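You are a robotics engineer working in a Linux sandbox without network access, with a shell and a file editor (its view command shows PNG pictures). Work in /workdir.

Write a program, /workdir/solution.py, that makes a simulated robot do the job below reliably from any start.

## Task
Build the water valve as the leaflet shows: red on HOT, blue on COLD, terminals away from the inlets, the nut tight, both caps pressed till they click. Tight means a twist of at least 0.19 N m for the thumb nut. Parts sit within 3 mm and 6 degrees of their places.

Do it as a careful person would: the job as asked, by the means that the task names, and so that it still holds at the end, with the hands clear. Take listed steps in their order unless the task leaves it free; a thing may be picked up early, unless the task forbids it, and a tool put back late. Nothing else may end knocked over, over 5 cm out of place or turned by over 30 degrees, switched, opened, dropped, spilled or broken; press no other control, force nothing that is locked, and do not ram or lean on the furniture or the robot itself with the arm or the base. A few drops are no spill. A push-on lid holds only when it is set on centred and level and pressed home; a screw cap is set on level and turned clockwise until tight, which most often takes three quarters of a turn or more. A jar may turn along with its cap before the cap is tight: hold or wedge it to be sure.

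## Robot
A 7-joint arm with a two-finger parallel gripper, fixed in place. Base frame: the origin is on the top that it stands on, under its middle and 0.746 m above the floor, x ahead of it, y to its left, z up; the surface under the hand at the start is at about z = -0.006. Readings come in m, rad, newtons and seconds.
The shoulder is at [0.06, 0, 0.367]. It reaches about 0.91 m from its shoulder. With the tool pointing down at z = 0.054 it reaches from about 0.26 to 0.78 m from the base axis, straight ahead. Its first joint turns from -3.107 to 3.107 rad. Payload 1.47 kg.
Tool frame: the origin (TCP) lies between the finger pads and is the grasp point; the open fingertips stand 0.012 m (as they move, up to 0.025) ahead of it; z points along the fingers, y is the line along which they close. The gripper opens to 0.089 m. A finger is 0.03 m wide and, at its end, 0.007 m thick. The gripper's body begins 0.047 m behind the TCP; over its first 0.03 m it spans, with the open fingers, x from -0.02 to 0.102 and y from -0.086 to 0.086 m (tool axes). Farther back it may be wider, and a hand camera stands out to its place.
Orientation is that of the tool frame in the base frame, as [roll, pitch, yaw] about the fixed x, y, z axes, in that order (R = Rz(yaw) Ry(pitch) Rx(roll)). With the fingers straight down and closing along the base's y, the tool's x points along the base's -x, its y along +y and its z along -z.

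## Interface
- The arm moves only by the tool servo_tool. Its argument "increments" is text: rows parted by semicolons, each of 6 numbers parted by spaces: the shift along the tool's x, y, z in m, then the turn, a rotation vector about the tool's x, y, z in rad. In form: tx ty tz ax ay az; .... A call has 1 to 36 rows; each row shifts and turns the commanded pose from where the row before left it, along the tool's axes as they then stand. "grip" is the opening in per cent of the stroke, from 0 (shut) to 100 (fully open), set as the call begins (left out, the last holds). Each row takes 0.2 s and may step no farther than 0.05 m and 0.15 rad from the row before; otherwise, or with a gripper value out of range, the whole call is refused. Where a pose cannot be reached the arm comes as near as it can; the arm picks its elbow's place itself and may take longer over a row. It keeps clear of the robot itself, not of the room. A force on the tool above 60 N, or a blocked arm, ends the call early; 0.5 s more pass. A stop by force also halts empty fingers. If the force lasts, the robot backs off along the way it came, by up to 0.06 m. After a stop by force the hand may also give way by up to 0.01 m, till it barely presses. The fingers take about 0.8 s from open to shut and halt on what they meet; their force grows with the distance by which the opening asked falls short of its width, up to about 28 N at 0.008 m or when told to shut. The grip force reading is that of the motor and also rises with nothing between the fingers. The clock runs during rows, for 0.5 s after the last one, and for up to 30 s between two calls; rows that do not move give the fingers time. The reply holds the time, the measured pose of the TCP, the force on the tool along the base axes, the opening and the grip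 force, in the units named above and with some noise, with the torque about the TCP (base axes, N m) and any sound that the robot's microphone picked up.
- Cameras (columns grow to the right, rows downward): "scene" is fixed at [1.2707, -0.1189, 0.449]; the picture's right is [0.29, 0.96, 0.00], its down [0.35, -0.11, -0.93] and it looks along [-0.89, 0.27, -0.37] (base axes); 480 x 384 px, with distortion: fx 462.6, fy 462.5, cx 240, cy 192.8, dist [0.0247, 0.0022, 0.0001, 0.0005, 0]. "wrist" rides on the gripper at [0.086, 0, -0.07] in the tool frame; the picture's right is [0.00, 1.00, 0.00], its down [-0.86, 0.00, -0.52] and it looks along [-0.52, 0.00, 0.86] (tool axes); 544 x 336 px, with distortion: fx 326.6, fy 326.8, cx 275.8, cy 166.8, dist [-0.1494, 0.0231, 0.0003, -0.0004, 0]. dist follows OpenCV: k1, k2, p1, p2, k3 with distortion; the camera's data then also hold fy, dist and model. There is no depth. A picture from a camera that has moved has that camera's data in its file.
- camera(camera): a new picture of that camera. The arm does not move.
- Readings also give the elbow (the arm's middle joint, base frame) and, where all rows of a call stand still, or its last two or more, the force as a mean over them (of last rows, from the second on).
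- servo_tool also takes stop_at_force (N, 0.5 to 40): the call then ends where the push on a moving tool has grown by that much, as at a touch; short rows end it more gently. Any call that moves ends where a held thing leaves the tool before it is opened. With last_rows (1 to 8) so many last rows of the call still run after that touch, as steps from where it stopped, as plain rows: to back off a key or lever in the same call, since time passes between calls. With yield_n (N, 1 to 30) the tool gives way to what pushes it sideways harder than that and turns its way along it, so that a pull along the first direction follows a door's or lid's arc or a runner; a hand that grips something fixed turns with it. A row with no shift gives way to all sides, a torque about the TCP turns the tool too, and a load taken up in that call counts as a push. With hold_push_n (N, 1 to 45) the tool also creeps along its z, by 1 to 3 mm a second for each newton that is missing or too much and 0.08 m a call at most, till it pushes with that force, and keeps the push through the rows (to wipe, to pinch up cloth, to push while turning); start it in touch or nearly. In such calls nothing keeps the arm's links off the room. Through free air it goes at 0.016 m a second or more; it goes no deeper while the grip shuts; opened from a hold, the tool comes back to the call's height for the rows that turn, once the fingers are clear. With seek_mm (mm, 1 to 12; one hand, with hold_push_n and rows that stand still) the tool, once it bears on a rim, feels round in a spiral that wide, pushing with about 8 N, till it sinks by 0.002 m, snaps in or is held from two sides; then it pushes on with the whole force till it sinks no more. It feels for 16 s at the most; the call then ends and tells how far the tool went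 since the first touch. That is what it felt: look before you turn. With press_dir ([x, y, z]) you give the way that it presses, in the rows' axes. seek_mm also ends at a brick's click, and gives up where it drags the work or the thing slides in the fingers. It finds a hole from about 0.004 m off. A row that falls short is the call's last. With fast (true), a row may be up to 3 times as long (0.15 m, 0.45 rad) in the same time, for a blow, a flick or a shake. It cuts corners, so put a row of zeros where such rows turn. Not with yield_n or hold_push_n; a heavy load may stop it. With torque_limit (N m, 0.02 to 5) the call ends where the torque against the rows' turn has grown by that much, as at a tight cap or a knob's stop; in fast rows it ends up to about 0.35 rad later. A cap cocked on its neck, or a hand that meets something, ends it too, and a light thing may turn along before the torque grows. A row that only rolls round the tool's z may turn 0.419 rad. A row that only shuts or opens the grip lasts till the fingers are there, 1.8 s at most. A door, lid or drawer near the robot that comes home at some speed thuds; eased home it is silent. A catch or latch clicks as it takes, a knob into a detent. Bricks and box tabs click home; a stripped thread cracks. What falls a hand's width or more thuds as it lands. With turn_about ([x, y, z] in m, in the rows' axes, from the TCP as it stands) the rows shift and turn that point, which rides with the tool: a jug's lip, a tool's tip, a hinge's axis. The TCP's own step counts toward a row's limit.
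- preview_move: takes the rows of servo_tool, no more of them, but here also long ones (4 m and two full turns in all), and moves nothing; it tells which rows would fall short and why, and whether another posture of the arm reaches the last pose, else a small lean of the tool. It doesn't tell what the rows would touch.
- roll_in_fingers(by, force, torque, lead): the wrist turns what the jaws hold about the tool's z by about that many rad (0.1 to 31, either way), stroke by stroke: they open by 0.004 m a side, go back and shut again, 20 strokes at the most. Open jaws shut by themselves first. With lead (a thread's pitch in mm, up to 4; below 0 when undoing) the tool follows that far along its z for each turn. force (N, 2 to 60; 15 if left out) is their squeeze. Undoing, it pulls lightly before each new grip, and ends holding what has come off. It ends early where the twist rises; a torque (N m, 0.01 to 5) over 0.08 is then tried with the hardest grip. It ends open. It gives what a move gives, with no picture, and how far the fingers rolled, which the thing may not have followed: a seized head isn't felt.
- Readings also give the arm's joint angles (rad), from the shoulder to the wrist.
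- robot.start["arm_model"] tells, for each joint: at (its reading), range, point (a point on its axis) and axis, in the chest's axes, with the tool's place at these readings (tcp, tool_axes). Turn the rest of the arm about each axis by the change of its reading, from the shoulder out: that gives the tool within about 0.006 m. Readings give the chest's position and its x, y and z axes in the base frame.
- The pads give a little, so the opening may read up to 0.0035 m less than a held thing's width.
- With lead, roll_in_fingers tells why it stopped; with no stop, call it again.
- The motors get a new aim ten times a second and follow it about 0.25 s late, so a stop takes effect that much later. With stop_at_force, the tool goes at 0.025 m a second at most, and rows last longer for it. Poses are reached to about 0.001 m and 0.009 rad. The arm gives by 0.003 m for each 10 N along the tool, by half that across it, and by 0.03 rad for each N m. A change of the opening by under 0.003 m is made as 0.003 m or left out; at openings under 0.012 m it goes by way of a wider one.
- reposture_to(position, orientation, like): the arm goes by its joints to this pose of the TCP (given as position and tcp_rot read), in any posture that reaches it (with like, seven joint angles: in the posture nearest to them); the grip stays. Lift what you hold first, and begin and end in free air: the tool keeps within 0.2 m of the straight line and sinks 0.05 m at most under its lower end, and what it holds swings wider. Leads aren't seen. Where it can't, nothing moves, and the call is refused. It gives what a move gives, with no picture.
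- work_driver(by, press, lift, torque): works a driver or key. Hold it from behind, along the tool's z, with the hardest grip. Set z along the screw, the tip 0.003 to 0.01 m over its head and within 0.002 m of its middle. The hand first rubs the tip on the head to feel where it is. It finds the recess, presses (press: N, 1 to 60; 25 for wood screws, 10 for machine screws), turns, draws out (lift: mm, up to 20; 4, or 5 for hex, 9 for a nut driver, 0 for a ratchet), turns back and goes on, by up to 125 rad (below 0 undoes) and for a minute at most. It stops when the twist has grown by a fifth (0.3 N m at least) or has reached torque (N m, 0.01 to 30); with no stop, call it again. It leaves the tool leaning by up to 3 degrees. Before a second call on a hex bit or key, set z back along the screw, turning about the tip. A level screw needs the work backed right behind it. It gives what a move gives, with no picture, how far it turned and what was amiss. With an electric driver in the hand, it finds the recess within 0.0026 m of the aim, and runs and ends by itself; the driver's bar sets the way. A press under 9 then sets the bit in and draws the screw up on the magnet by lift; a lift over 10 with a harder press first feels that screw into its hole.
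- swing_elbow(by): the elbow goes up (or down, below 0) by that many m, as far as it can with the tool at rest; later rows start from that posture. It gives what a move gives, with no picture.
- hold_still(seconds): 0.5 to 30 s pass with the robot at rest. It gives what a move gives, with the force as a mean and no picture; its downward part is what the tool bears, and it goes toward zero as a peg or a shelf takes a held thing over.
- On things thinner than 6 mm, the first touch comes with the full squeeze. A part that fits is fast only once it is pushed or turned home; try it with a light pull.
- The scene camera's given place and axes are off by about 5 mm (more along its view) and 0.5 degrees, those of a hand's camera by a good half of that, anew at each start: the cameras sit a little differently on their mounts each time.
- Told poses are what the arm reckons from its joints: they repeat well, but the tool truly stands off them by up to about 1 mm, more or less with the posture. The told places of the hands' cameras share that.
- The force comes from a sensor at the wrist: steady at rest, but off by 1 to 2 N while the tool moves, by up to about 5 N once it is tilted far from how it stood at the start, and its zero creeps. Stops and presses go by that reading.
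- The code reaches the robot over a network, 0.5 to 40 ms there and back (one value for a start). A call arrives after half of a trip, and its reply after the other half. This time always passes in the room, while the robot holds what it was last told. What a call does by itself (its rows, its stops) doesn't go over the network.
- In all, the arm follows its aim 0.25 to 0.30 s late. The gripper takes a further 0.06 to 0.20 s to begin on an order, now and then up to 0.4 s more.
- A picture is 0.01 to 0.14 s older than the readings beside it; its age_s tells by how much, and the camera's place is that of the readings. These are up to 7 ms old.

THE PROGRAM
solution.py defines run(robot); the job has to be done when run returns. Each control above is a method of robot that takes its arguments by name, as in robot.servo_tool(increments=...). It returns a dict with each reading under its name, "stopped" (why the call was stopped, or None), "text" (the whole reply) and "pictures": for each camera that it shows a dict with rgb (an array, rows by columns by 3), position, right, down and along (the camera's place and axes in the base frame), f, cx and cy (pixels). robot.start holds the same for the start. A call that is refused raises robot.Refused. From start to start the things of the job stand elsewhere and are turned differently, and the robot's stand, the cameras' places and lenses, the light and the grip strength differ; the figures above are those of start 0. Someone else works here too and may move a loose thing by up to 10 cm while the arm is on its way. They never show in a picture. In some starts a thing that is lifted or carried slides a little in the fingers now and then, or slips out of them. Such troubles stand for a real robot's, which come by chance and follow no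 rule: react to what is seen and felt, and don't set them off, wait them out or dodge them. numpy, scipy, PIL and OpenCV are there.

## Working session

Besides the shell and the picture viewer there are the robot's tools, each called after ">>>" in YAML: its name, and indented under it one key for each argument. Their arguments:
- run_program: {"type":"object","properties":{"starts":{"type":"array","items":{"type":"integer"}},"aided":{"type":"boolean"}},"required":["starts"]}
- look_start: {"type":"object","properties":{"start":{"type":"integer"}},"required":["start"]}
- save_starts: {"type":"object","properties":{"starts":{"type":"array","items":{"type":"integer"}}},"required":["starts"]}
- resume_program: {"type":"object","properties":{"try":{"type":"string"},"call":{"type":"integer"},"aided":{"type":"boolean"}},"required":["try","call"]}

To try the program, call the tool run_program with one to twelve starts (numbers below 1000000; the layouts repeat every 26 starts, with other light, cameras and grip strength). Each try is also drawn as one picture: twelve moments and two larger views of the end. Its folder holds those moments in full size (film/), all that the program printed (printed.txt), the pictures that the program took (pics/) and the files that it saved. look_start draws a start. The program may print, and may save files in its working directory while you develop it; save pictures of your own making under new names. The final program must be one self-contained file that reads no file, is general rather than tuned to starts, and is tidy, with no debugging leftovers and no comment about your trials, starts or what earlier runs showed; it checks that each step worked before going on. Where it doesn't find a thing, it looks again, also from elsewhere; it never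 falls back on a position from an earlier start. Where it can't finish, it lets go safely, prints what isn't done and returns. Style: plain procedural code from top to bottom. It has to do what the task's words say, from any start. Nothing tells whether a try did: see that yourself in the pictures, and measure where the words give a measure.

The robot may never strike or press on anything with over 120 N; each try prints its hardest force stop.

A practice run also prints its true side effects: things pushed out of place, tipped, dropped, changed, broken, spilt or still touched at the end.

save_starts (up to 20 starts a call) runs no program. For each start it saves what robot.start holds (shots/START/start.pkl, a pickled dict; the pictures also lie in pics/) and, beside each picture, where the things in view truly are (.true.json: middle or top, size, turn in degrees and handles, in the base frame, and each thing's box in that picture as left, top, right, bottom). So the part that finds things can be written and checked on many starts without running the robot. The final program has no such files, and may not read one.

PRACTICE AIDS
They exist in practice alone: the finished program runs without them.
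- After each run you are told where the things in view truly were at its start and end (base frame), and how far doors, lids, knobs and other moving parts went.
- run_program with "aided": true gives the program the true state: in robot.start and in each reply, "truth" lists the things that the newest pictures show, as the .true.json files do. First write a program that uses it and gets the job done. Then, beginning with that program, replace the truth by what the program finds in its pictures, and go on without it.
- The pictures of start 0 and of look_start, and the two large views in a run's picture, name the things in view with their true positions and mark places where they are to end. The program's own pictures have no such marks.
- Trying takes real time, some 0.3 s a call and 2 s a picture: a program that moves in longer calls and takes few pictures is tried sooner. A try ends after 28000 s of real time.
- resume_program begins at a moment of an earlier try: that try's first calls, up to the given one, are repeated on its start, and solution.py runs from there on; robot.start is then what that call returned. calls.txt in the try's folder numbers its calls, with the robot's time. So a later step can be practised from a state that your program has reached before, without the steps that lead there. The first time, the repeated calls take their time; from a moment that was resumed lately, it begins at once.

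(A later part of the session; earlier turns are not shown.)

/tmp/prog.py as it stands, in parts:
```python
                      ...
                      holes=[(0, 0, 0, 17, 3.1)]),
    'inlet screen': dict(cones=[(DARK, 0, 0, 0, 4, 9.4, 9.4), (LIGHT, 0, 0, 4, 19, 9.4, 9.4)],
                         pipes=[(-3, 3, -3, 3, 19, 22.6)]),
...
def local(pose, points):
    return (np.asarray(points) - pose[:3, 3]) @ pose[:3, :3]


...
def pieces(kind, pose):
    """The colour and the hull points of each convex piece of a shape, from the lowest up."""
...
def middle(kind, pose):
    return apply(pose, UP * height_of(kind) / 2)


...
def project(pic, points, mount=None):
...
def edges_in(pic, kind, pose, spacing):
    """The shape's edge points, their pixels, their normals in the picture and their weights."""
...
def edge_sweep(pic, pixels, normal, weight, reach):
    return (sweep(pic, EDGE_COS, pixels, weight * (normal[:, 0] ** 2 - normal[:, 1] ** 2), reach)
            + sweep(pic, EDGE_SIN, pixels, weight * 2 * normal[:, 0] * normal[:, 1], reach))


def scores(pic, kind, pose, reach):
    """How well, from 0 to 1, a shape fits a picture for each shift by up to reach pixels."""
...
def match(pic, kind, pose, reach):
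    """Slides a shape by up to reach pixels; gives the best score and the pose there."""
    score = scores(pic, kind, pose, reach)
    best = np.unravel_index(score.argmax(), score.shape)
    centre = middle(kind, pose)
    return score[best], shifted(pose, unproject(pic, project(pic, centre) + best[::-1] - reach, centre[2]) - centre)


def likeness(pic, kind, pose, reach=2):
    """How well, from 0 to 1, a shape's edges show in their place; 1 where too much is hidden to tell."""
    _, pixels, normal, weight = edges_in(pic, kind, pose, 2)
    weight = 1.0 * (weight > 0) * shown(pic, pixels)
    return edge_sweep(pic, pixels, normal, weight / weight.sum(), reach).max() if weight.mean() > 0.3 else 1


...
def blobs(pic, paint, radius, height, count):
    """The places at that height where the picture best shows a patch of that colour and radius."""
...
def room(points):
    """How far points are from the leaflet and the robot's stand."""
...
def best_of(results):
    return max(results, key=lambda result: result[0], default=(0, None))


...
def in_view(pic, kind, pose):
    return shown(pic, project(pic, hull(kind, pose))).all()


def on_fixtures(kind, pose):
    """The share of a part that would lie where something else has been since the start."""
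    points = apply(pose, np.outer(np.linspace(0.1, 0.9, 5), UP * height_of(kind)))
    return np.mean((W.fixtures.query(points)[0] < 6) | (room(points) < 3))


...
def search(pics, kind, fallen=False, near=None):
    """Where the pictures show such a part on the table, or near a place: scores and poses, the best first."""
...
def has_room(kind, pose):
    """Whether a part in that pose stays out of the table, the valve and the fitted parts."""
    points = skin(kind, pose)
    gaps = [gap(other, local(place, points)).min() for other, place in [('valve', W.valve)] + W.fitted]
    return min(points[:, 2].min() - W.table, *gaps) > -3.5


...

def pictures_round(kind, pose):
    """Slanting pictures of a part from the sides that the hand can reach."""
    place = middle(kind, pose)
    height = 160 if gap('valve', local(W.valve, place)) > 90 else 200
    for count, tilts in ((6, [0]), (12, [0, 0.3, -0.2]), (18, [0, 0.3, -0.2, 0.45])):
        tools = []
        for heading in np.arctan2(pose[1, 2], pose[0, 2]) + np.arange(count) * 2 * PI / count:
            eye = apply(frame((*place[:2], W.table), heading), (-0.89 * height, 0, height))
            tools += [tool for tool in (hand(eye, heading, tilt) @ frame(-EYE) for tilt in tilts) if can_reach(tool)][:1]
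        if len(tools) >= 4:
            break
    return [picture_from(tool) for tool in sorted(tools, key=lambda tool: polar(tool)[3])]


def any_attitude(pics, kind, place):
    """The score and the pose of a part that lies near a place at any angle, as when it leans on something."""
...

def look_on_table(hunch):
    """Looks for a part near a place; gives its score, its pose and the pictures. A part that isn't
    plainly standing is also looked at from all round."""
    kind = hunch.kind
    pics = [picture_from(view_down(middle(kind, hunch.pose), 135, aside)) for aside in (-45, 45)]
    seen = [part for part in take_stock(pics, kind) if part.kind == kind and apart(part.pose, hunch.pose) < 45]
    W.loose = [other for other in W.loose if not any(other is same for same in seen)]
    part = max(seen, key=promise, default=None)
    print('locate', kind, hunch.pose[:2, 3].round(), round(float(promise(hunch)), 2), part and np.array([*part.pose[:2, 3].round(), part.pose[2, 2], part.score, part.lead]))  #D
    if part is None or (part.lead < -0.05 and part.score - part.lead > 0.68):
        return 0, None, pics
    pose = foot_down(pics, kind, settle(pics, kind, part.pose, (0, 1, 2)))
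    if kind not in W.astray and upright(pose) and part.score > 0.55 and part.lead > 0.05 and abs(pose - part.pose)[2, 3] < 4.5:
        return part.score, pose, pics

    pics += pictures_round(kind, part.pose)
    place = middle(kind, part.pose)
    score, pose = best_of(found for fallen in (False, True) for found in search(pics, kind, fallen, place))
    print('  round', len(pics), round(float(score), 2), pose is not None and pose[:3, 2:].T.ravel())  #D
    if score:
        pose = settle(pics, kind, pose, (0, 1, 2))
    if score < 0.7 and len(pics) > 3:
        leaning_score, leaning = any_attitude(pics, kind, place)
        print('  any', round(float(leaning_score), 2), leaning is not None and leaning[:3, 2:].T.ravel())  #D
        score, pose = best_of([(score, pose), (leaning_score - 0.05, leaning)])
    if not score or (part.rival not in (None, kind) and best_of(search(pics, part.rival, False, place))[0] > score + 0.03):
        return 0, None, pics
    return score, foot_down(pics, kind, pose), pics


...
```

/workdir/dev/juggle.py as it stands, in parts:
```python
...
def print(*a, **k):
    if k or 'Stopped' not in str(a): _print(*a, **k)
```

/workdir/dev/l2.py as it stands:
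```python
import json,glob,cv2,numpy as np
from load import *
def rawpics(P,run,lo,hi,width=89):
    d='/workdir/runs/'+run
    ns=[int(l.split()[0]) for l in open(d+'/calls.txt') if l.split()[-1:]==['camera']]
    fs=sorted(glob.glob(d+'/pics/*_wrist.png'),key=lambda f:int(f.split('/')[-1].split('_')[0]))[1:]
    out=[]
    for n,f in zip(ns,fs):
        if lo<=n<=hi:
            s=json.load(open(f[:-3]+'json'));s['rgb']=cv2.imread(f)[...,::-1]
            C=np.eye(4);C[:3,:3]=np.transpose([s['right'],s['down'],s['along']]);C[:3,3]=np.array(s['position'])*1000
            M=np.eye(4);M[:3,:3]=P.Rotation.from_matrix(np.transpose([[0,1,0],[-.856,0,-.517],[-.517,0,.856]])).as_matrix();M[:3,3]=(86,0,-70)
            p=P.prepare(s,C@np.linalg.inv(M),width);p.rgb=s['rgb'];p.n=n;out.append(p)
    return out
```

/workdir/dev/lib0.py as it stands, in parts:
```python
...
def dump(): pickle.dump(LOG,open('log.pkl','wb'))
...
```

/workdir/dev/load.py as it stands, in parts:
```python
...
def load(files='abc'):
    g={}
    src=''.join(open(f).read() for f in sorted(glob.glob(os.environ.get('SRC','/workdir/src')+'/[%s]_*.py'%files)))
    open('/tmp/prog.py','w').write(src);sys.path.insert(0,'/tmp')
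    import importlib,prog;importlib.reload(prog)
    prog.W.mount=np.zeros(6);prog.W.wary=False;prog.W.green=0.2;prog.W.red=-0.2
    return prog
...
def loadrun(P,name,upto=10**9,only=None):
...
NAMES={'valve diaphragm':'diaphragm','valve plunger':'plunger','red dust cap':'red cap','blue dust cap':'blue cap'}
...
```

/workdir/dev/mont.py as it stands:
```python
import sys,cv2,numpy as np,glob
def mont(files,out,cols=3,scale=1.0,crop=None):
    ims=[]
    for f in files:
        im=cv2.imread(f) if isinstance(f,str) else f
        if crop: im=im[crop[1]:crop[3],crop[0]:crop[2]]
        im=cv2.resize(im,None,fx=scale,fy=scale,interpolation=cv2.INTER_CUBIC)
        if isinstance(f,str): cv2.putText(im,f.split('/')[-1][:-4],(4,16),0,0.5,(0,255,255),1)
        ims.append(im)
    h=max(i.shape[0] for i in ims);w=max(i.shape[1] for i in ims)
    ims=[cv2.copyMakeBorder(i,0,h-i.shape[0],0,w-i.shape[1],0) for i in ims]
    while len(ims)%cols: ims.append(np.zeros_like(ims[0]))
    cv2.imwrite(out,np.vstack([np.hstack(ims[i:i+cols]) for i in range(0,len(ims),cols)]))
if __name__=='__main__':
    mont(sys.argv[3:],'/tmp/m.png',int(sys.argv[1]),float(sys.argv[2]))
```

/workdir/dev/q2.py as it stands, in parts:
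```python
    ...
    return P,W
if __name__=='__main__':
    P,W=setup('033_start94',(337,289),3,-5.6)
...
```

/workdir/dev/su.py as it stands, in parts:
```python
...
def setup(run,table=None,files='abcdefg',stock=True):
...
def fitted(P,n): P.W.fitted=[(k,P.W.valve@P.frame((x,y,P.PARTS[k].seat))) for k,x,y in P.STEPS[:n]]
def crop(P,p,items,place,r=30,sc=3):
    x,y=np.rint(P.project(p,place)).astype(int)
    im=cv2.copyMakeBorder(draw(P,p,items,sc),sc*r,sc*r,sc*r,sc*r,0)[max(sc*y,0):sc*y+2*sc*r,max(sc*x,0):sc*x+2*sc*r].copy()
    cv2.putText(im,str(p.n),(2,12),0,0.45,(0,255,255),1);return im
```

View /tmp/m.png

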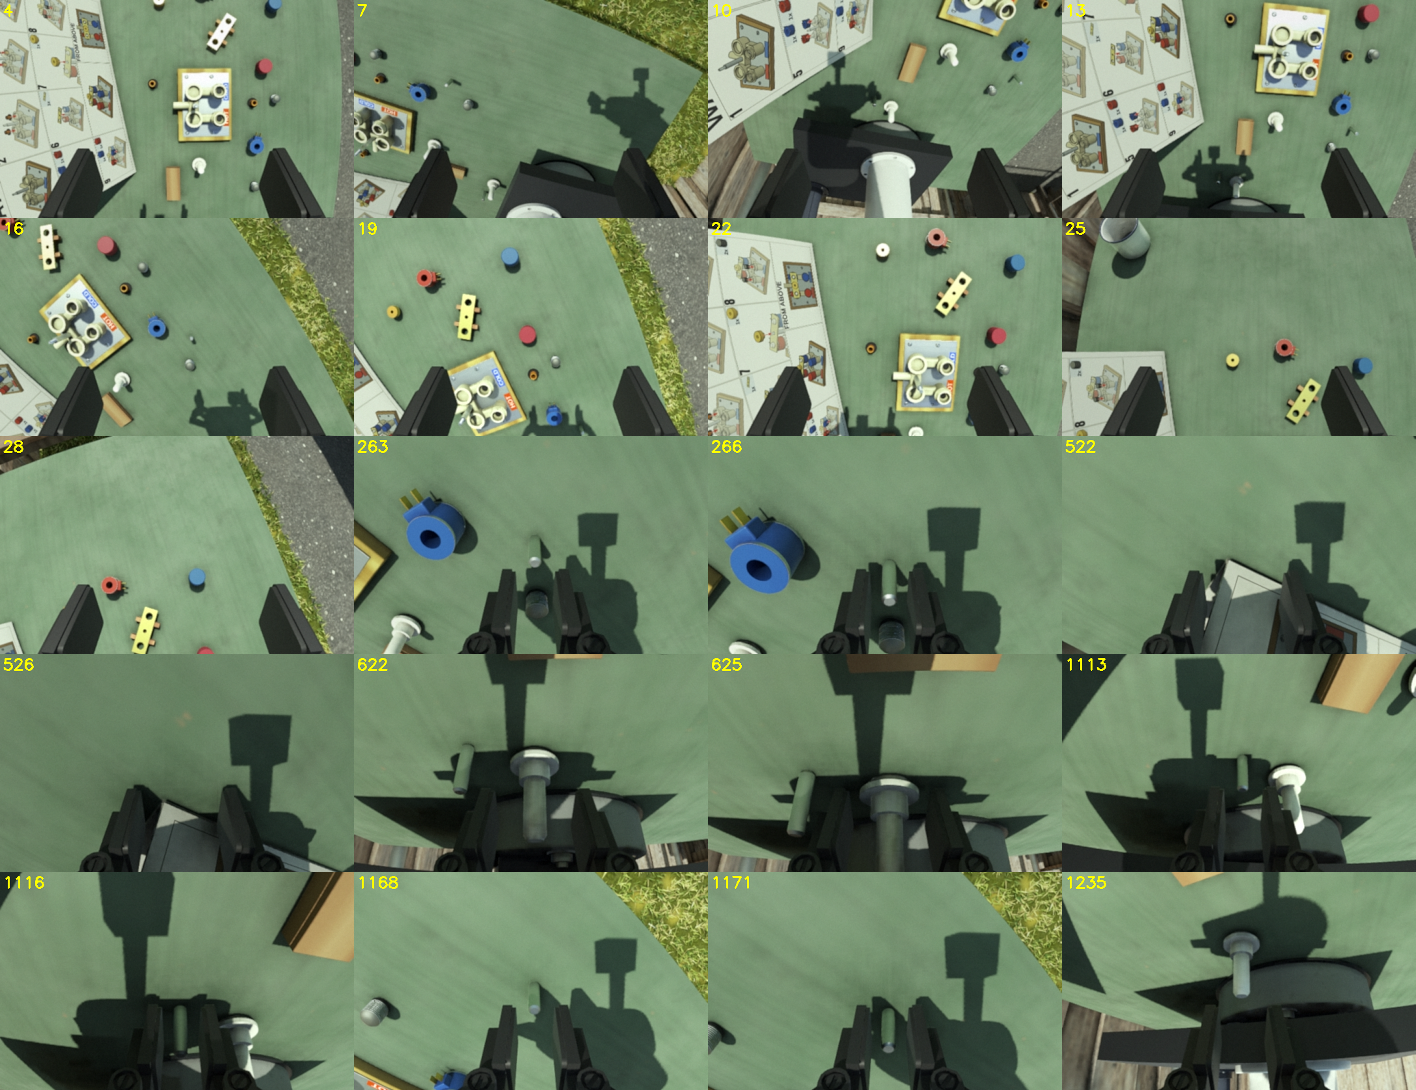

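```bash
cd /workdir/dev; cat > q4.py <<'EOF'
from su import *
P,W=setup('033_start96');fitted(P,3)
print([(p.kind,p.pose[:2,3].round().tolist(),round(float(p.score),2),round(float(p.lead),2)) for p in W.loose if p.kind in('plunger','guide tube')])
kind='plunger'
pics=rawpics(P,'033_start96',1075,1103)
s,pose=P.best_of(P.search(pics,kind,False,np.array([180,60,31.])));print(s,pose[:3,3])
allp=rawpics(P,'033_start96',0,620);ims=[]
for p in allp:
    if P.in_view(p,kind,pose):
        pl,size=P.blobs(p,P.GREY,4,W.table+31,8)
        print(p.n,p.told[:3,3].round(),round(float(P.match(p,kind,pose,2)[0]),2),round(float(P.likeness(p,kind,pose,2)),2),min([np.linalg.norm((q-pose[:3,3])[:2]) for q in pl]+[999]).__round__(),len(pl))
        ims.append(crop(P,p,[],P.middle(kind,pose),35,2))
mont(ims,'/tmp/m.png',10,1)
for lo,hi,place in ((480,513,(700,170,4)),(580,612,(180,20,30))):
    pics=[p for p in allp if lo<=p.n<=hi];place=np.array(place,float);W.wary=False
    for fallen in (0,1):
        for s,q in P.search(pics[:2],kind,fallen): print('  2pic',fallen,round(float(s),2),P.middle(kind,q),P.on_fixtures(kind,q),P.room(P.middle(kind,q)))
    s,q=P.best_of(f for fallen in (0,1) for f in P.search(pics[:2],kind,fallen) if np.linalg.norm((P.middle(kind,f[1])-place)[:2])<45);place=P.middle(kind,q)
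    for fallen in (0,1):
        for s,q in P.search(pics,kind,fallen,place): print('  round',fallen,round(float(s),2),P.middle(kind,q),P.on_fixtures(kind,q))
    s,q=P.any_attitude(pics,kind,place);print('  any',s,P.middle(kind,q),q[:3,2],P.on_fixtures(kind,q))
EOF
time python3 q4.py
```

```text
valve 0.7
leaflet [ 40. 180.] 0.2
valve [469.45 -31.49  -0.5 ] 1.144645264537864 mount [-1.67  1.22  1.53 -3.47  5.27 -3.82]
[('guide tube', [329.0, -48.0], 0.71, 0.27), ('guide tube', [164.0, 20.0], 0.66, 0.19), ('guide tube', [706.0, 47.0], 0.38, -0.5), ('guide tube', [611.0, -82.0], 0.36, -0.37), ('guide tube', [708.0, 201.0], 0.34, 0.02), ('guide tube', [313.0, 117.0], 0.33, -0.06), ('guide tube', [743.0, -54.0], 0.32, -0.36), ('guide tube', [661.0, -110.0], 0.32, -0.41), ('guide tube', [668.0, 192.0], 0.31, 0.31), ('plunger', [842.0, -421.0], 0.55, 0.55), ('plunger', [321.0, -220.0], 0.44, 0.44), ('plunger', [278.0, -184.0], 0.41, -0.08), ('plunger', [489.0, -217.0], 0.39, -0.09), ('plunger', [629.0, -112.0], 0.39, 0.39), ('plunger', [640.0, -126.0], 0.37, 0.37), ('plunger', [648.0, -93.0], 0.34, -0.38), ('plunger', [621.0, -64.0], 0.33, 0.33), ('plunger', [404.0, -476.0], 0.33, 0.33), ('plunger', [994.0, 269.0], 0.33, 0.33), ('plunger', [344.0, -45.0], 0.31, -0.41), ('plunger', [596.0, -71.0], 0.31, -0.1)]
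0.53071856 [177.96  63.51  -0.5 ]
7 [ 210. -404.  406.] 0.16 0.31 23 8
10 [475. 117. 382.] 0.26 0.31 2 8
13 [490.  37. 416.] 0.47 0.57 60 8
37 [ 483. -139.  239.] 0.43 0.44 164 8
40 [ 552. -130.  304.] 0.31 0.34 58 8
231 [445. 108. 273.] 0.34 0.27 2 8
234 [458.  35. 314.] 0.5 0.5 3 8
297 [445. 108. 272.] 0.33 0.28 2 8
300 [458.  36. 314.] 0.52 0.6 2 8
318 [419. 192. 308.] 0.37 0.48 2 8
321 [415. 160. 243.] 0.43 0.42 3 8
324 [288. -28. 157.] 0.42 0.45 1 8
329 [313.  15. 158.] 0.59 0.5 1 8
334 [322.  64. 157.] 0.42 0.43 0 8
339 [312. 112. 157.] 0.46 0.47 1 8
344 [203. 204. 157.] 0.4 0.25 55 8
393 [421.  96. 189.] 0.37 0.26 2 8
403 [ 317. -112.  157.] 0.46 0.42 2 8
408 [367. -57. 157.] 0.51 0.49 1 8
413 [382.  16. 158.] 0.47 0.57 42 8
417 [359.  86. 157.] 0.5 0.59 38 8
422 [ 204. -396.  374.] 0.23 0.29 22 8
425 [465. 114. 348.] 0.35 0.3 2 8
428 [479.  37. 384.] 0.17 0.46 33 8
461 [ 483. -139.  239.] 0.45 0.48 114 8
464 [ 552. -130.  304.] 0.45 0.46 50 8
565 [446. 107. 272.] 0.36 0.27 4 8
568 [458.  35. 314.] 0.61 0.67 2 8
586 [416. 198. 309.] 0.33 0.48 2 8
589 [417. 176. 275.] 0.42 0.5 2 8
592 [289. -29. 157.] 0.38 0.46 1 8
597 [313.  14. 157.] 0.54 0.41 2 8
602 [322.  62. 157.] 0.42 0.43 0 8
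607 [313. 112. 158.] 0.41 0.46 0 8
612 [203. 205. 157.] 0.46 0.3 53 8
  2pic 0 0.48 [717.47 192.59  15.5 ] 0.0 10.74351633901022
  2pic 0 0.45 [470.96  10.28  15.5 ] 0.6 128.0237434387811
  2pic 0 0.43 [592.48 164.7   15.5 ] 0.6 10.687466974177138
  2pic 0 0.39 [599.18 -66.61  15.5 ] 0.0 231.04614226720108
  2pic 0 0.38 [ 622.59 -112.84   15.5 ] 0.0 281.27148676363555
  2pic 0 0.38 [562.55 156.88  15.5 ] 0.4 11.675386651737737
  2pic 0 0.37 [693.52  51.97  15.5 ] 0.0 135.9103861466563
  2pic 0 0.35 [626.57 171.96  15.5 ] 0.6 11.00654596853427
  2pic 0 0.35 [ 653.62 -101.25   15.5 ] 0.0 276.7271843728257
  2pic 0 0.3 [656.95 178.74  15.5 ] 0.4 11.013556036266044
  2pic 1 0.57 [ 684.48 -120.93    3.5 ] 0.0 302.6692682410392
  2pic 1 0.56 [ 684.38 -120.88    3.5 ] 0.0 302.5965531757912
  2pic 1 0.53 [613.62 -79.39   3.5 ] 0.0 246.66742175499266
  2pic 1 0.53 [705.71 188.59   3.5 ] 0.0 6.4802898852805475
  2pic 1 0.45 [576.54 179.5    3.5 ] 1.0 -10.727016035806328
  2pic 1 0.36 [479.94   0.35   3.5 ] 0.0 139.67976770677805
  2pic 1 0.33 [635.62 189.07   3.5 ] 0.8 -7.563079690351103
  2pic 1 0.32 [567.46 181.46   3.5 ] 1.0 -14.193078886394392
  round 0 0.37 [715.86 191.24  15.5 ] 0.4
  round 1 0.47 [704.2  191.47   3.5 ] 0.0
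  round 1 0.46 [705.29 189.57   3.5 ] 0.0
  round 1 0.39 [714.6  200.83   3.5 ] 0.0
  any 0.49306408 [706.19 188.59   7.55] [-0.97 -0.24  0.03] 0.0
  2pic 0 0.57 [639.26 -66.32  15.5 ] 0.0 239.503420616645
  2pic 0 0.56 [663.48 -95.36  15.5 ] 0.6 273.12928803771536
  2pic 0 0.35 [ 869.64 -398.26   15.5 ] 0.0 613.7221965624328
  2pic 0 0.34 [ 684.48 -401.99   15.5 ] 0.0 546.4804561516004
  2pic 0 0.33 [ 672.39 -411.14   15.5 ] 0.0 534.392658394922
  2pic 1 0.35 [ 868.21 -414.99    3.5 ] 0.0 629.7300131819047
  2pic 1 0.34 [ 808.24 -425.32    3.5 ] 0.0 626.7310705538267
  2pic 1 0.33 [737.87 -43.61   3.5 ] 0.0 238.85724264115382
  2pic 1 0.32 [ 916.21 -424.2     3.5 ] 0.0 649.1952174345597
  2pic 1 0.3 [737.91 -42.85   3.5 ] 0.0 238.12512929815014
  2pic 1 0.3 [724.29 -50.24   3.5 ] 0.0 242.36747779443306Traceback (most recent call last):
  File "/workdir/dev/q4.py", line 18, in <module>
    s,q=P.best_of(f for fallen in (0,1) for f in P.search(pics[:2],kind,fallen) if np.linalg.norm((P.middle(kind,f[1])-place)[:2])<45);place=P.middle(kind,q)
                                                                                                                                             ~~~~~~~~^^^^^^^^
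  File "/tmp/prog.py", line 245, in middle
    return apply(pose, UP * height_of(kind) / 2)
  File "/tmp/prog.py", line 117, in apply
    return np.asarray(points) @ pose[:3, :3].T + pose[:3, 3]
                                ~~~~^^^^^^^^
TypeError: 'NoneType' object is not subscriptable

real	0m33.445s
user	0m34.402s
sys	0m0.572s
```

View /tmp/m.png

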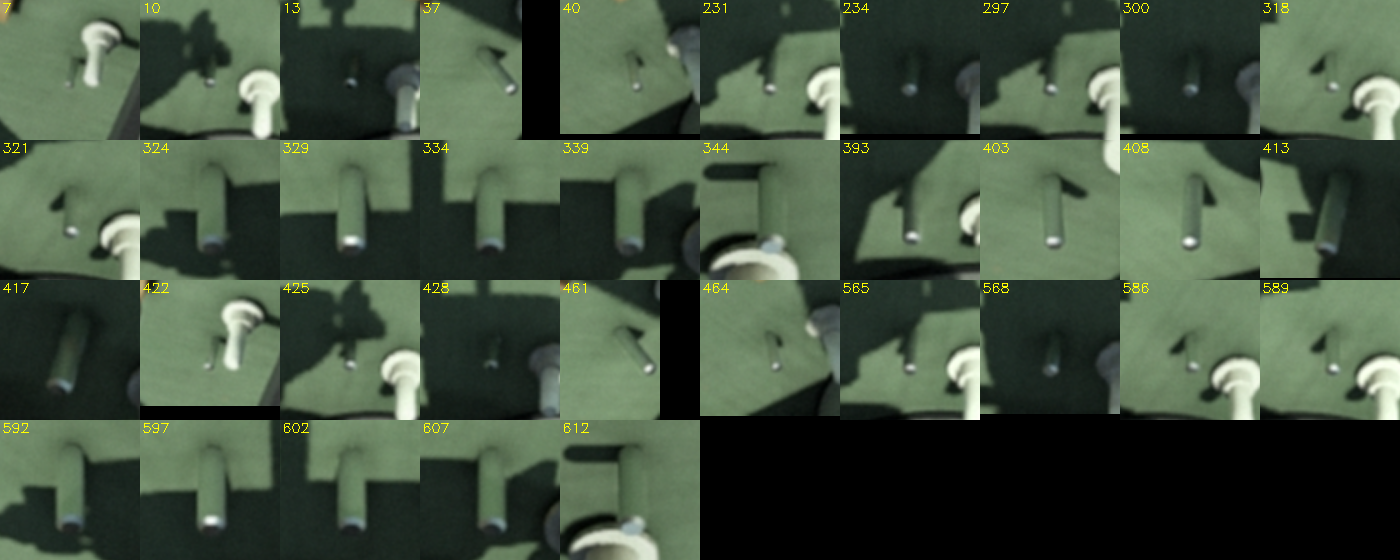

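```bash
cd /workdir/dev; nproc; ls -d ../runs/*/log.pkl | wc -l; ls -d ../runs/*/log.pkl | cut -d/ -f3 | tr '\n' ' '; cat > comp.py <<'EOF'
from load import *
from multiprocessing import Pool
P=load('abcdefg');W=P.W
def parts(pic,kind,pose,reach=2):
    _, pixels, normal, weight = P.edges_in(pic, kind, pose, 2)
    edge = P.edge_sweep(pic, pixels, normal, weight / weight[weight > 0].sum(), reach)
    corner = np.floor(pixels.min(0)) - 14
    canvas = np.zeros(np.minimum(pixels.max(0) - corner + 15, 900).astype(int)[::-1], np.uint8)
    from_top = P.local(pose, pic.told[:3, 3])[2] > 0
    for paint, points in P.pieces(kind, pose)[::1 if from_top else -1]:
        shape = cv2.convexHull(np.rint((P.project(pic, points) - corner) * 8).astype(np.int32))
        cv2.fillConvexPoly(canvas, shape, 20 if paint==P.MIRROR else paint, shift=3)
    outside = cv2.distanceTransform(np.uint8(canvas == 0), cv2.DIST_L2, 3)
    canvas[(outside > 2) & (outside < 5)] = 21
    canvas[(outside > 5) & (outside < 11)] = 22
    s=P.scores(pic,kind,pose,reach);b=np.unravel_index(s.argmax(),s.shape)
    out=dict(score=s[b],edge=edge[b])
    logs=np.log(cv2.GaussianBlur(np.float32(pic.rgb),(0,0),0.9)+6);red,blue=logs[...,0]-logs[...,1],logs[...,2]-logs[...,1];green=(-0.6*red-0.4*blue)/pic.g
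    for paint in np.unique(canvas[canvas>1]):
        spots=(np.argwhere(canvas==paint)[:,::-1]+corner+b[::-1]-reach);spots=spots[::len(spots)//150+1]
        c,r=np.clip(spots,0,(543,335)).astype(int).T
        out[int(paint)]=np.float16(np.vstack([pic.layers[2:,r+P.BORDER,c+P.BORDER]/100,green[r,c],red[r,c]/pic.r,logs[r,c,1]]))
    return out
def job(name):
    global topic
    import load as L
    old=L.topic
    def tp(P,r,m):
        p=old(P,r,m);p.g,p.r=W.green,W.red;return p
    L.topic=tp
    try: pics,_=loadrun(P,name,only=lambda n,stk:n<62 or any(s.startswith('look_on_table') for s in stk))
    finally: L.topic=old
    W.wary=False
    if not any(p.truth for p in pics) or getattr(W,'leaflet',None) is None: return []
    groups=[[p for p in pics if p.n<62]]
    for p in pics[len(groups[0]):]:
        rnd=any(s.startswith('pictures_round') for s in p.stk)
        if len(groups)>1 and (rnd or len(groups[-1])==1): groups[-1].append(p)
        else: groups.append([p])
    out=[]
    for gi,g in enumerate(groups):
        truth=[t for p in g for t in p.truth or []]
        if not truth: continue
        for kind in ('plunger','inlet screen'):
            for fallen in (False,True):
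                for s,pose in P.search(g if gi==0 else g[:2],kind,fallen):
                    if not P.has_room(kind,pose): continue
                    m=P.middle(kind,pose);t=min(truth,key=lambda t:np.linalg.norm(np.array(t['centre'][:2])*1000-m[:2]))
                    views=sorted([v for v in g if P.in_view(v,kind,pose)],key=lambda v:np.linalg.norm(v.told[:3,3]-m))[:5 if gi==0 else 8]
                    out.append(dict(run=name,n=g[0].n,kind=kind,fallen=fallen,pose=pose,m=m,near=NAMES.get(t['name'],t['name']),d=np.array(t['centre'])*1000-m,t=t,views=[parts(v,kind,pose) for v in views]))
    return out
if __name__=='__main__':
    names=[f.split('/')[-2] for f in sorted(glob.glob('/workdir/runs/*/log.pkl')) if f.split('/')[-2][:3]>=sys.argv[1]]
    with Pool(int(sys.argv[2])) as pool: R=sum(pool.map(job,names,1),[])
    pickle.dump(R,open('/tmp/comp.pkl','wb'));print(len(names),len(R))
EOF
free -g | head -2; python3 - <<'EOF'
import pickle
L,st=pickle.load(open('/workdir/runs/031_start55/log.pkl','rb'))
for l in L:
    if l[3].get('truth'): print(l[3]['truth'][0]);break
EOF
```

```text
2
109
004_start0 005_start0 006_start0 007_start0 008_start0 009_start1 009_start14 009_start17 009_start2 009_start20 009_start3 009_start4 009_start5 009_start6 009_start7 009_start8 009_start9 010_start18 010_start6 011_start18 011_start19 011_start24 011_start25 012_start104 012_start105 012_start106 012_start107 012_start108 012_start109 012_start110 012_start111 012_start112 012_start113 012_start114 013_start115 013_start116 013_start117 013_start118 013_start119 013_start120 013_start121 013_start124 013_start125 013_start126 013_start127 015_start0 015_start4 015_start6 015_start9 016_start1 016_start10 016_start11 016_start2 016_start5 016_start7 023_start36 023_start40 023_start41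 023_start42 023_start43 023_start44 026_start45 026_start46 026_start47 026_start48 026_start49 026_start50 026_start51 026_start54 027_start50 027_start55 027_start56 027_start57 027_start58 027_start59 027_start60 027_start61 028_start56 028_start57 028_start61 028_start62 028_start63 028_start64 028_start65 028_start66 029_start67 029_start68 029_start69 029_start70 029_start71 029_start72 029_start73 029_start74 030_start75 030_start76 030_start77 030_start78 030_start79 030_start80 030_start81 030_start82 031_start55 031_start56 031_start58 031_start61 031_start64 031_start67 031_start69 031_start72                total        used        free      shared  buff/cache   available
Mem:               3           0           3           0           0           3
{'name': 'valve diaphragm', 'centre': [0.523, 0.184, 0.0], 'size': [0.024, 0.024, 0.017], 'yaw': -150.0, 'tilt': 0, 'foot_top_z': [-0.008, 0.009]}
```

```bash
cd /workdir/dev; export OMP_NUM_THREADS=1 OPENBLAS_NUM_THREADS=1; time python3 comp.py 023 2
```

```text
Still running in the background as job /tmp/bash_jobs.1000/161da57148e0 (pid 10427).
```

```bash
cd /workdir/dev; cat /tmp/bash_jobs.1000/161da57148e0/std*; cat > an.py <<'EOF'
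import pickle,numpy as np,collections
np.set_printoptions(suppress=True,linewidth=220,precision=2)
R=pickle.load(open('/tmp/comp.pkl','rb'))
soft=lambda v,w:np.clip(0.5+v/w,0,1)
def label(c):
    same=c['near']==c['kind'] and np.linalg.norm(c['d'][:2])<12
    if same and np.linalg.norm(c['d'])<4:
        tilt=c['t'].get('tilt',0);lean=np.degrees(np.arccos(np.clip(c['pose'][2,2],-1,1)))
        if abs(tilt-lean)<20 or c['kind']=='plunger' and abs(tilt+lean-180)<20: return 'true'
    return 'self' if same else 'false'
def agg(c,f):
    r=sorted(f(v,c) for v in c['views']);return np.mean(r[len(r)//3:])
def sh(v,k,l): return np.float32(v[k][l]).mean() if k in v else np.nan
for c in R:c['l']=label(c)
R=[c for c in R if c['views']]
def table(kind,fs):
    for fallen in (False,True):
        for first in (True,False):
            for l in ('true','false','self'):
                cs=[c for c in R if c['kind']==kind and c['fallen']==fallen and (c['n']<10)==first and c['l']==l]
                if not cs: continue
                print(kind,'fallen' if fallen else 'up','first' if first else 'close',l,len(cs))
                for name,f in fs.items():
                    x=np.array([agg(c,f) for c in cs]);print('     %-8s'%name,np.nanpercentile(x,(0,2,10,50,90,98,100)))
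if __name__=='__main__':
    table('plunger',dict(score=lambda v,c:v['score'],edge=lambda v,c:v['edge'],top=lambda v,c:sh(v,7,5),bodyT=lambda v,c:sh(v,20,0) if 20 in v else 1,around=lambda v,c:sh(v,21,0),far=lambda v,c:sh(v,22,0)))
EOF
python3 an.py
```

```text
real	18m16.488s
user	35m30.881s
sys	0m4.941s
54 13665
plunger up first true 108
     score    [0.35 0.36 0.49 0.66 0.75 0.78 0.81]
     edge     [0.46 0.47 0.5  0.6  0.68 0.69 0.71]
     top      [0.24 0.28 0.43 0.75 0.93 0.97 0.99]
     bodyT    [0.31 0.77 0.97 1.   1.   1.   1.  ]
     around   [0.63 0.95 1.   1.   1.   1.   1.  ]
     far      [0.59 0.83 0.97 1.   1.   1.   1.  ]
plunger up first false 739
     score    [0.02 0.15 0.21 0.3  0.42 0.5  0.65]
     edge     [-0.    0.08  0.13  0.2   0.29  0.38  0.55]
     top      [0.01 0.34 0.47 0.77 0.98 1.   1.  ]
     bodyT    [0.   0.   0.03 0.26 0.78 0.96 1.  ]
     around   [0.04 0.22 0.36 0.57 0.81 0.89 1.  ]
     far      [0.12 0.3  0.47 0.65 0.94 1.   1.  ]
plunger up close true 197
     score    [0.37 0.45 0.58 0.7  0.78 0.82 0.83]
     edge     [0.35 0.41 0.47 0.63 0.73 0.77 0.78]
     top      [0.35 0.49 0.63 0.79 0.95 0.98 0.99]
     bodyT    [0.02 0.58 0.91 1.   1.   1.   1.  ]
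     around   [0.44 0.67 0.99 1.   1.   1.   1.  ]
     far      [0.51 0.61 0.97 1.   1.   1.   1.  ]
plunger up close false 2512
     score    [0.   0.16 0.23 0.35 0.45 0.53 0.67]
     edge     [-0.16  0.07  0.12  0.21  0.31  0.4   0.6 ]
     top      [0.02 0.37 0.55 0.94 1.   1.   1.  ]
     bodyT    [0.   0.   0.   0.32 0.93 0.99 1.  ]
     around   [0.02 0.2  0.32 0.55 0.76 0.84 1.  ]
     far      [0.1  0.29 0.44 0.63 0.82 0.9  1.  ]
plunger up close self 4
     score    [0.12 0.13 0.17 0.29 0.37 0.4  0.4 ]
     edge     [0.1  0.11 0.13 0.21 0.22 0.22 0.22]
     top      [0.2  0.22 0.29 0.48 0.84 0.97 1.  ]
     bodyT    [0.58 0.6  0.66 0.84 0.89 0.91 0.91]
     around   [0.72 0.73 0.74 0.78 0.84 0.86 0.86]
     far      [0.72 0.73 0.75 0.83 0.9  0.91 0.92]
plunger fallen first false 1239
     score    [0.08 0.22 0.27 0.36 0.46 0.51 0.62]
     edge     [0.06 0.13 0.17 0.25 0.36 0.44 0.55]
     top      [0.   0.   0.06 0.75 1.   1.   1.  ]
     bodyT    [0.   0.   0.01 0.13 0.49 0.71 0.97]
     around   [0.   0.14 0.31 0.54 0.81 0.9  0.96]
     far      [0.04 0.18 0.41 0.7  0.95 1.   1.  ]
plunger fallen close true 5
     score    [0.53 0.53 0.55 0.62 0.64 0.65 0.66]
     edge     [0.41 0.42 0.43 0.49 0.52 0.52 0.52]
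     top      [0.27 0.27 0.29 0.34 0.43 0.44 0.45]
     bodyT    [0.1  0.1  0.11 0.23 0.29 0.32 0.32]
     around   [0.77 0.79 0.86 1.   1.   1.   1.  ]
     far      [0.73 0.75 0.82 1.   1.   1.   1.  ]
plunger fallen close false 2928
     score    [0.11 0.21 0.28 0.37 0.48 0.54 0.64]
     edge     [0.02 0.14 0.18 0.27 0.39 0.47 0.59]
     top      [0.   0.   0.   0.73 1.   1.   1.  ]
     bodyT    [0.   0.   0.   0.06 0.41 0.59 0.99]
     around   [0.   0.14 0.28 0.49 0.72 0.8  1.  ]
     far      [0.   0.22 0.4  0.59 0.84 0.93 1.  ]
plunger fallen close self 8
     score    [0.31 0.32 0.32 0.34 0.37 0.37 0.37]
     edge     [0.2  0.22 0.29 0.34 0.52 0.63 0.66]
     top      [0.   0.   0.   0.18 0.79 0.91 0.93]
     bodyT    [0.   0.03 0.17 0.59 0.77 0.77 0.78]
     around   [0.22 0.27 0.47 0.93 1.   1.   1.  ]
     far      [0.38 0.42 0.57 0.88 1.   1.   1.  ]
```

```bash
cd /workdir/dev; cat > an2.py <<'EOF'
from an import *
def ar(v): return sh(v,21,0)
def col(v,c):
    if c['kind']=='plunger':
        ks=[k for k in ((7,20) if c['fallen'] else (7,)) if k in v]
        return np.float32(v[ks[-1]][5]).mean() if ks else 0
    return min(1,v['score']**2/max(v['edge'],1e-3)/(0.4+0.6*ar(v)))
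def new(sat,lo,pw):
    return lambda v,c:np.sqrt(max(v['edge'],0)*min(1,col(v,c)/sat)*(lo+(1-lo)*ar(v)**pw))
if __name__=='__main__':
    table('inlet screen',dict(score=lambda v,c:v['score'],edge=lambda v,c:v['edge'],col=col,dark=lambda v,c:np.nan_to_num(sh(v,8,6)),around=lambda v,c:sh(v,21,0),n1=new(0.6,0.2,3),n2=new(0.7,0.25,2)))
    table('plunger',dict(score=lambda v,c:v['score'],n1=new(0.6,0.2,3),n2=new(0.7,0.25,2)))
EOF
python3 an2.py
```

```text
inlet screen up first true 108
     score    [0.44 0.49 0.54 0.65 0.74 0.75 0.77]
     edge     [0.41 0.48 0.55 0.63 0.69 0.74 0.74]
     col      [0.33 0.4  0.57 0.69 0.82 0.87 0.92]
     dark     [0.   0.   0.   0.03 0.14 0.28 0.35]
     around   [0.71 0.93 0.99 1.   1.   1.   1.  ]
     n1       [0.56 0.59 0.67 0.78 0.83 0.85 0.86]
     n2       [0.53 0.58 0.64 0.76 0.82 0.84 0.85]
inlet screen up first false 641
     score    [0.09 0.2  0.27 0.38 0.47 0.5  0.65]
     edge     [-0.01  0.12  0.19  0.31  0.44  0.55  0.77]
     col      [0.11 0.2  0.42 0.78 0.91 0.94 0.97]
     dark     [0.   0.   0.   0.02 0.21 0.8  0.99]
     around   [0.   0.16 0.34 0.52 0.72 1.   1.  ]
     n1       [0.08 0.17 0.21 0.28 0.36 0.44 0.59]
     n2       [0.08 0.19 0.25 0.34 0.41 0.49 0.58]
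inlet screen up close true 340
     score    [0.45 0.51 0.62 0.74 0.81 0.85 0.89]
     edge     [0.47 0.56 0.61 0.71 0.78 0.82 0.86]
     col      [0.3  0.41 0.57 0.79 0.89 0.94 0.96]
     dark     [0.   0.   0.   0.03 0.24 0.37 0.52]
     around   [0.55 0.73 0.99 1.   1.   1.   1.  ]
     n1       [0.47 0.58 0.74 0.83 0.88 0.91 0.92]
     n2       [0.54 0.57 0.71 0.83 0.88 0.9  0.92]
inlet screen up close false 1494
     score    [0.06 0.23 0.29 0.36 0.47 0.52 0.61]
     edge     [0.08 0.16 0.2  0.28 0.4  0.49 0.77]
     col      [0.07 0.34 0.5  0.85 0.94 0.97 1.  ]
     dark     [0.   0.   0.   0.01 0.14 0.32 0.87]
     around   [0.   0.   0.2  0.43 0.62 0.81 0.99]
     n1       [0.06 0.17 0.2  0.27 0.35 0.4  0.57]
     n2       [0.06 0.2  0.24 0.32 0.4  0.45 0.62]
inlet screen up close self 3
     score    [0.36 0.36 0.37 0.4  0.46 0.47 0.47]
     edge     [0.32 0.32 0.32 0.32 0.52 0.56 0.57]
     col      [0.42 0.43 0.49 0.81 0.81 0.81 0.81]
     dark     [0.03 0.03 0.04 0.06 0.11 0.12 0.12]
     around   [0.2  0.21 0.23 0.35 0.85 0.95 0.98]
     n1       [0.26 0.26 0.26 0.27 0.51 0.56 0.57]
     n2       [0.3  0.3  0.3  0.33 0.5  0.54 0.55]
inlet screen fallen first false 864
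     score    [0.04 0.23 0.28 0.34 0.42 0.46 0.52]
     edge     [0.03 0.15 0.19 0.27 0.36 0.43 0.73]
     col      [0.13 0.32 0.46 0.72 0.85 0.88 0.91]
     dark     [0.   0.   0.   0.01 0.27 0.47 1.  ]
     around   [0.   0.   0.28 0.53 0.73 0.99 1.  ]
     n1       [0.04 0.19 0.22 0.27 0.35 0.45 0.59]
     n2       [0.04 0.21 0.25 0.32 0.39 0.45 0.54]
inlet screen fallen first self 174
     score    [0.28 0.32 0.36 0.45 0.53 0.55 0.59]
     edge     [0.18 0.22 0.27 0.37 0.46 0.52 0.58]
     col      [0.26 0.34 0.45 0.61 0.71 0.75 0.78]
     dark     [0.   0.   0.   0.02 0.14 0.28 0.4 ]
     around   [0.71 0.78 0.93 0.99 1.   1.   1.  ]
     n1       [0.35 0.36 0.42 0.56 0.65 0.69 0.73]
     n2       [0.34 0.36 0.42 0.53 0.62 0.65 0.7 ]
inlet screen fallen close true 1
     score    [0.53 0.53 0.53 0.53 0.53 0.53 0.53]
     edge     [0.62 0.62 0.62 0.62 0.62 0.62 0.62]
     col      [0.5 0.5 0.5 0.5 0.5 0.5 0.5]
     dark     [0.44 0.44 0.44 0.44 0.44 0.44 0.44]
     around   [1. 1. 1. 1. 1. 1. 1.]
     n1       [0.69 0.69 0.69 0.69 0.69 0.69 0.69]
     n2       [0.64 0.64 0.64 0.64 0.64 0.64 0.64]
inlet screen fallen close false 1856
     score    [0.12 0.21 0.28 0.34 0.43 0.48 0.65]
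     edge     [0.07 0.15 0.2  0.28 0.43 0.56 0.75]
     col      [0.1  0.22 0.42 0.72 0.83 0.87 0.97]
     dark     [0.   0.   0.   0.01 0.25 0.47 0.98]
     around   [0.   0.   0.25 0.48 0.7  0.86 1.  ]
     n1       [0.1  0.17 0.21 0.27 0.35 0.45 0.64]
     n2       [0.11 0.19 0.25 0.32 0.4  0.46 0.69]
inlet screen fallen close self 392
     score    [0.28 0.34 0.41 0.5  0.59 0.64 0.67]
     edge     [0.19 0.26 0.29 0.39 0.52 0.6  0.73]
     col      [0.28 0.37 0.52 0.69 0.75 0.8  0.82]
     dark     [0.   0.   0.   0.02 0.15 0.3  0.53]
     around   [0.45 0.69 0.91 0.99 1.   1.   1.  ]
     n1       [0.26 0.39 0.47 0.59 0.7  0.76 0.82]
     n2       [0.29 0.4  0.47 0.58 0.7  0.75 0.79]
plunger up first true 108
     score    [0.35 0.36 0.49 0.66 0.75 0.78 0.81]
     n1       [0.45 0.47 0.58 0.76 0.81 0.83 0.84]
     n2       [0.42 0.44 0.58 0.75 0.8  0.83 0.84]
plunger up first false 739
     score    [0.02 0.15 0.21 0.3  0.42 0.5  0.65]
     n1       [0.02 0.12 0.16 0.22 0.34 0.43 0.58]
     n2       [0.02 0.14 0.18 0.25 0.38 0.47 0.61]
plunger up close true 197
     score    [0.37 0.45 0.58 0.7  0.78 0.82 0.83]
     n1       [0.32 0.49 0.65 0.78 0.85 0.87 0.88]
     n2       [0.39 0.51 0.65 0.77 0.85 0.87 0.88]
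plunger up close false 2512
     score    [0.   0.16 0.23 0.35 0.45 0.53 0.67]
     n1       [0.   0.12 0.17 0.25 0.35 0.43 0.57]
     n2       [0.   0.14 0.19 0.29 0.4  0.48 0.6 ]
plunger up close self 4
     score    [0.12 0.13 0.17 0.29 0.37 0.4  0.4 ]
     n1       [0.12 0.13 0.16 0.26 0.3  0.31 0.31]
     n2       [0.13 0.14 0.17 0.28 0.33 0.35 0.35]
plunger fallen first false 1239
     score    [0.08 0.22 0.27 0.36 0.46 0.51 0.62]
     n1       [0.07 0.16 0.2  0.28 0.37 0.43 0.51]
     n2       [0.08 0.19 0.23 0.32 0.41 0.47 0.52]
plunger fallen close true 5
     score    [0.53 0.53 0.55 0.62 0.64 0.65 0.66]
     n1       [0.48 0.5  0.56 0.69 0.72 0.72 0.72]
     n2       [0.54 0.55 0.59 0.69 0.72 0.72 0.72]
plunger fallen close false 2928
     score    [0.11 0.21 0.28 0.37 0.48 0.54 0.64]
     n1       [0.09 0.16 0.21 0.28 0.36 0.44 0.52]
     n2       [0.09 0.19 0.24 0.32 0.41 0.48 0.57]
plunger fallen close self 8
     score    [0.31 0.32 0.32 0.34 0.37 0.37 0.37]
     n1       [0.26 0.26 0.26 0.42 0.46 0.5  0.5 ]
     n2       [0.3  0.3  0.3  0.39 0.45 0.46 0.47]
```

```bash
cd /workdir/dev; cat > an3.py <<'EOF'
from an2 import *
def nw(a,b,pw): return lambda v,c:np.sqrt(max(v['edge'],0)*min(1,col(v,c)*(a+b*ar(v)**pw))*(0.4+0.6*ar(v)))
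fs=dict(old=lambda v,c:v['score'],a=nw(0.7,1.3,4),b=nw(0.5,1.5,3),c=nw(0.4,1.4,3),d=nw(0,1.8,2),e=nw(0,2,2))
for kind in ('plunger','inlet screen'):
    for name,f in fs.items():
        T=np.array([agg(c,f) for c in R if c['kind']==kind and c['l']=='true' and not c['fallen']]);TF=np.array([agg(c,f) for c in R if c['kind']==kind and c['l']=='true' and c['fallen']])
        F=[(agg(c,f),c) for c in R if c['kind']==kind and c['l']=='false']
        by=collections.defaultdict(list)
        for s,c in F: by[c['near'] if np.linalg.norm(c['d'][:2])<max(c['t']['size'][:2])*500+12 and c['near']!='leaflet' else 'other'].append(s)
        print(kind,name,'true',np.percentile(T,(0,1,5,50)),np.sort(TF),'\n      ',' '.join('%s:%.2f/%.2f'%(k[:9],np.percentile(v,98),max(v)) for k,v in sorted(by.items())))
# margin upright vs fallen for true upright screens
for name,f in fs.items():
    m=[]
    for c in R:
        if c['kind']=='inlet screen' and c['l']=='true' and not c['fallen'] and c['n']>10:
            o=[agg(d,f) for d in R if d['run']==c['run'] and d['n']==c['n'] and d['kind']==c['kind'] and d['fallen'] and np.linalg.norm(d['m']-c['m'])<12]
            if o: m.append(agg(c,f)-max(o))
    print(name,np.percentile(m,(0,2,10,50)))
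EOF
python3 an3.py
```

```text
plunger old true [0.35 0.36 0.47 0.68] [0.53 0.58 0.62 0.63 0.66] 
       blue cap:0.47/0.50 blue sole:0.46/0.56 diaphragm:0.38/0.39 enamel mu:0.45/0.46 guide tub:0.52/0.62 inlet scr:0.55/0.65 other:0.53/0.67 plate res:0.59/0.64 plunger:0.38/0.38 plunger h:0.52/0.56 red cap:0.39/0.40 red solen:0.42/0.51 thumb nut:0.43/0.46 yoke plat:0.51/0.62
plunger a true [0.41 0.51 0.59 0.78] [0.6  0.68 0.7  0.72 0.72] 
       blue cap:0.50/0.53 blue sole:0.41/0.53 diaphragm:0.38/0.38 enamel mu:0.39/0.40 guide tub:0.45/0.57 inlet scr:0.54/0.65 other:0.49/0.63 plate res:0.59/0.65 plunger:0.49/0.49 plunger h:0.47/0.53 red cap:0.40/0.40 red solen:0.38/0.43 thumb nut:0.40/0.42 yoke plat:0.53/0.64
plunger b true [0.38 0.51 0.59 0.78] [0.6  0.68 0.7  0.72 0.72] 
       blue cap:0.51/0.53 blue sole:0.38/0.52 diaphragm:0.38/0.39 enamel mu:0.34/0.34 guide tub:0.42/0.55 inlet scr:0.54/0.65 other:0.47/0.63 plate res:0.59/0.65 plunger:0.49/0.49 plunger h:0.46/0.52 red cap:0.39/0.40 red solen:0.38/0.40 thumb nut:0.38/0.41 yoke plat:0.53/0.64
plunger c true [0.35 0.48 0.57 0.78] [0.56 0.68 0.7  0.72 0.72] 
       blue cap:0.47/0.50 blue sole:0.34/0.48 diaphragm:0.36/0.37 enamel mu:0.30/0.31 guide tub:0.39/0.51 inlet scr:0.52/0.65 other:0.45/0.62 plate res:0.56/0.65 plunger:0.46/0.46 plunger h:0.42/0.49 red cap:0.36/0.37 red solen:0.36/0.36 thumb nut:0.35/0.38 yoke plat:0.51/0.64
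plunger d true [0.29 0.47 0.56 0.78] [0.57 0.68 0.7  0.72 0.72] 
       blue cap:0.47/0.51 blue sole:0.33/0.46 diaphragm:0.37/0.37 enamel mu:0.26/0.26 guide tub:0.37/0.51 inlet scr:0.52/0.65 other:0.45/0.63 plate res:0.56/0.65 plunger:0.46/0.46 plunger h:0.41/0.48 red cap:0.36/0.36 red solen:0.34/0.36 thumb nut:0.34/0.37 yoke plat:0.51/0.64
plunger e true [0.3  0.49 0.59 0.78] [0.6  0.68 0.7  0.72 0.72] 
       blue cap:0.50/0.54 blue sole:0.35/0.49 diaphragm:0.39/0.39 enamel mu:0.28/0.28 guide tub:0.38/0.53 inlet scr:0.54/0.65 other:0.46/0.63 plate res:0.59/0.65 plunger:0.49/0.49 plunger h:0.43/0.51 red cap:0.38/0.38 red solen:0.36/0.38 thumb nut:0.35/0.39 yoke plat:0.52/0.64
inlet screen old true [0.44 0.47 0.54 0.71] [0.53] 
       blue cap:0.47/0.48 blue sole:0.39/0.41 diaphragm:0.44/0.46 enamel mu:0.36/0.36 guide tub:0.52/0.59 other:0.48/0.65 plate res:0.41/0.45 plunger:0.56/0.56 plunger h:0.48/0.57 red cap:0.36/0.36 red solen:0.36/0.37 thumb nut:0.55/0.65 yoke plat:0.46/0.49
inlet screen a true [0.53 0.61 0.71 0.82] [0.75] 
       blue cap:0.42/0.43 blue sole:0.34/0.36 diaphragm:0.62/0.64 enamel mu:0.32/0.32 guide tub:0.49/0.64 other:0.47/0.74 plate res:0.42/0.44 plunger:0.47/0.47 plunger h:0.45/0.52 red cap:0.30/0.30 red solen:0.30/0.32 thumb nut:0.61/0.65 yoke plat:0.41/0.45
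inlet screen b true [0.53 0.61 0.71 0.82] [0.75] 
       blue cap:0.40/0.41 blue sole:0.31/0.34 diaphragm:0.62/0.64 enamel mu:0.31/0.31 guide tub:0.47/0.65 other:0.46/0.74 plate res:0.43/0.44 plunger:0.41/0.41 plunger h:0.43/0.52 red cap:0.26/0.26 red solen:0.27/0.28 thumb nut:0.60/0.65 yoke plat:0.39/0.45
inlet screen c true [0.5  0.58 0.69 0.82] [0.71] 
       blue cap:0.37/0.38 blue sole:0.29/0.31 diaphragm:0.58/0.61 enamel mu:0.28/0.28 guide tub:0.43/0.61 other:0.43/0.72 plate res:0.40/0.41 plunger:0.37/0.37 plunger h:0.39/0.49 red cap:0.24/0.24 red solen:0.24/0.25 thumb nut:0.58/0.63 yoke plat:0.35/0.42
inlet screen d true [0.46 0.58 0.69 0.82] [0.71] 
       blue cap:0.34/0.36 blue sole:0.26/0.27 diaphragm:0.59/0.61 enamel mu:0.26/0.26 guide tub:0.43/0.62 other:0.43/0.73 plate res:0.40/0.41 plunger:0.24/0.24 plunger h:0.38/0.49 red cap:0.15/0.15 red solen:0.19/0.19 thumb nut:0.58/0.64 yoke plat:0.34/0.43
inlet screen e true [0.49 0.61 0.7  0.82] [0.75] 
       blue cap:0.36/0.38 blue sole:0.27/0.28 diaphragm:0.62/0.64 enamel mu:0.27/0.27 guide tub:0.45/0.65 other:0.46/0.74 plate res:0.42/0.43 plunger:0.25/0.25 plunger h:0.41/0.51 red cap:0.16/0.16 red solen:0.20/0.20 thumb nut:0.60/0.66 yoke plat:0.36/0.45
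old [-0.01  0.03  0.09  0.22]
a [0.   0.04 0.09 0.21]
b [0.   0.04 0.09 0.21]
c [0.   0.04 0.09 0.22]
d [0.   0.04 0.09 0.22]
e [0.   0.04 0.09 0.21]
```

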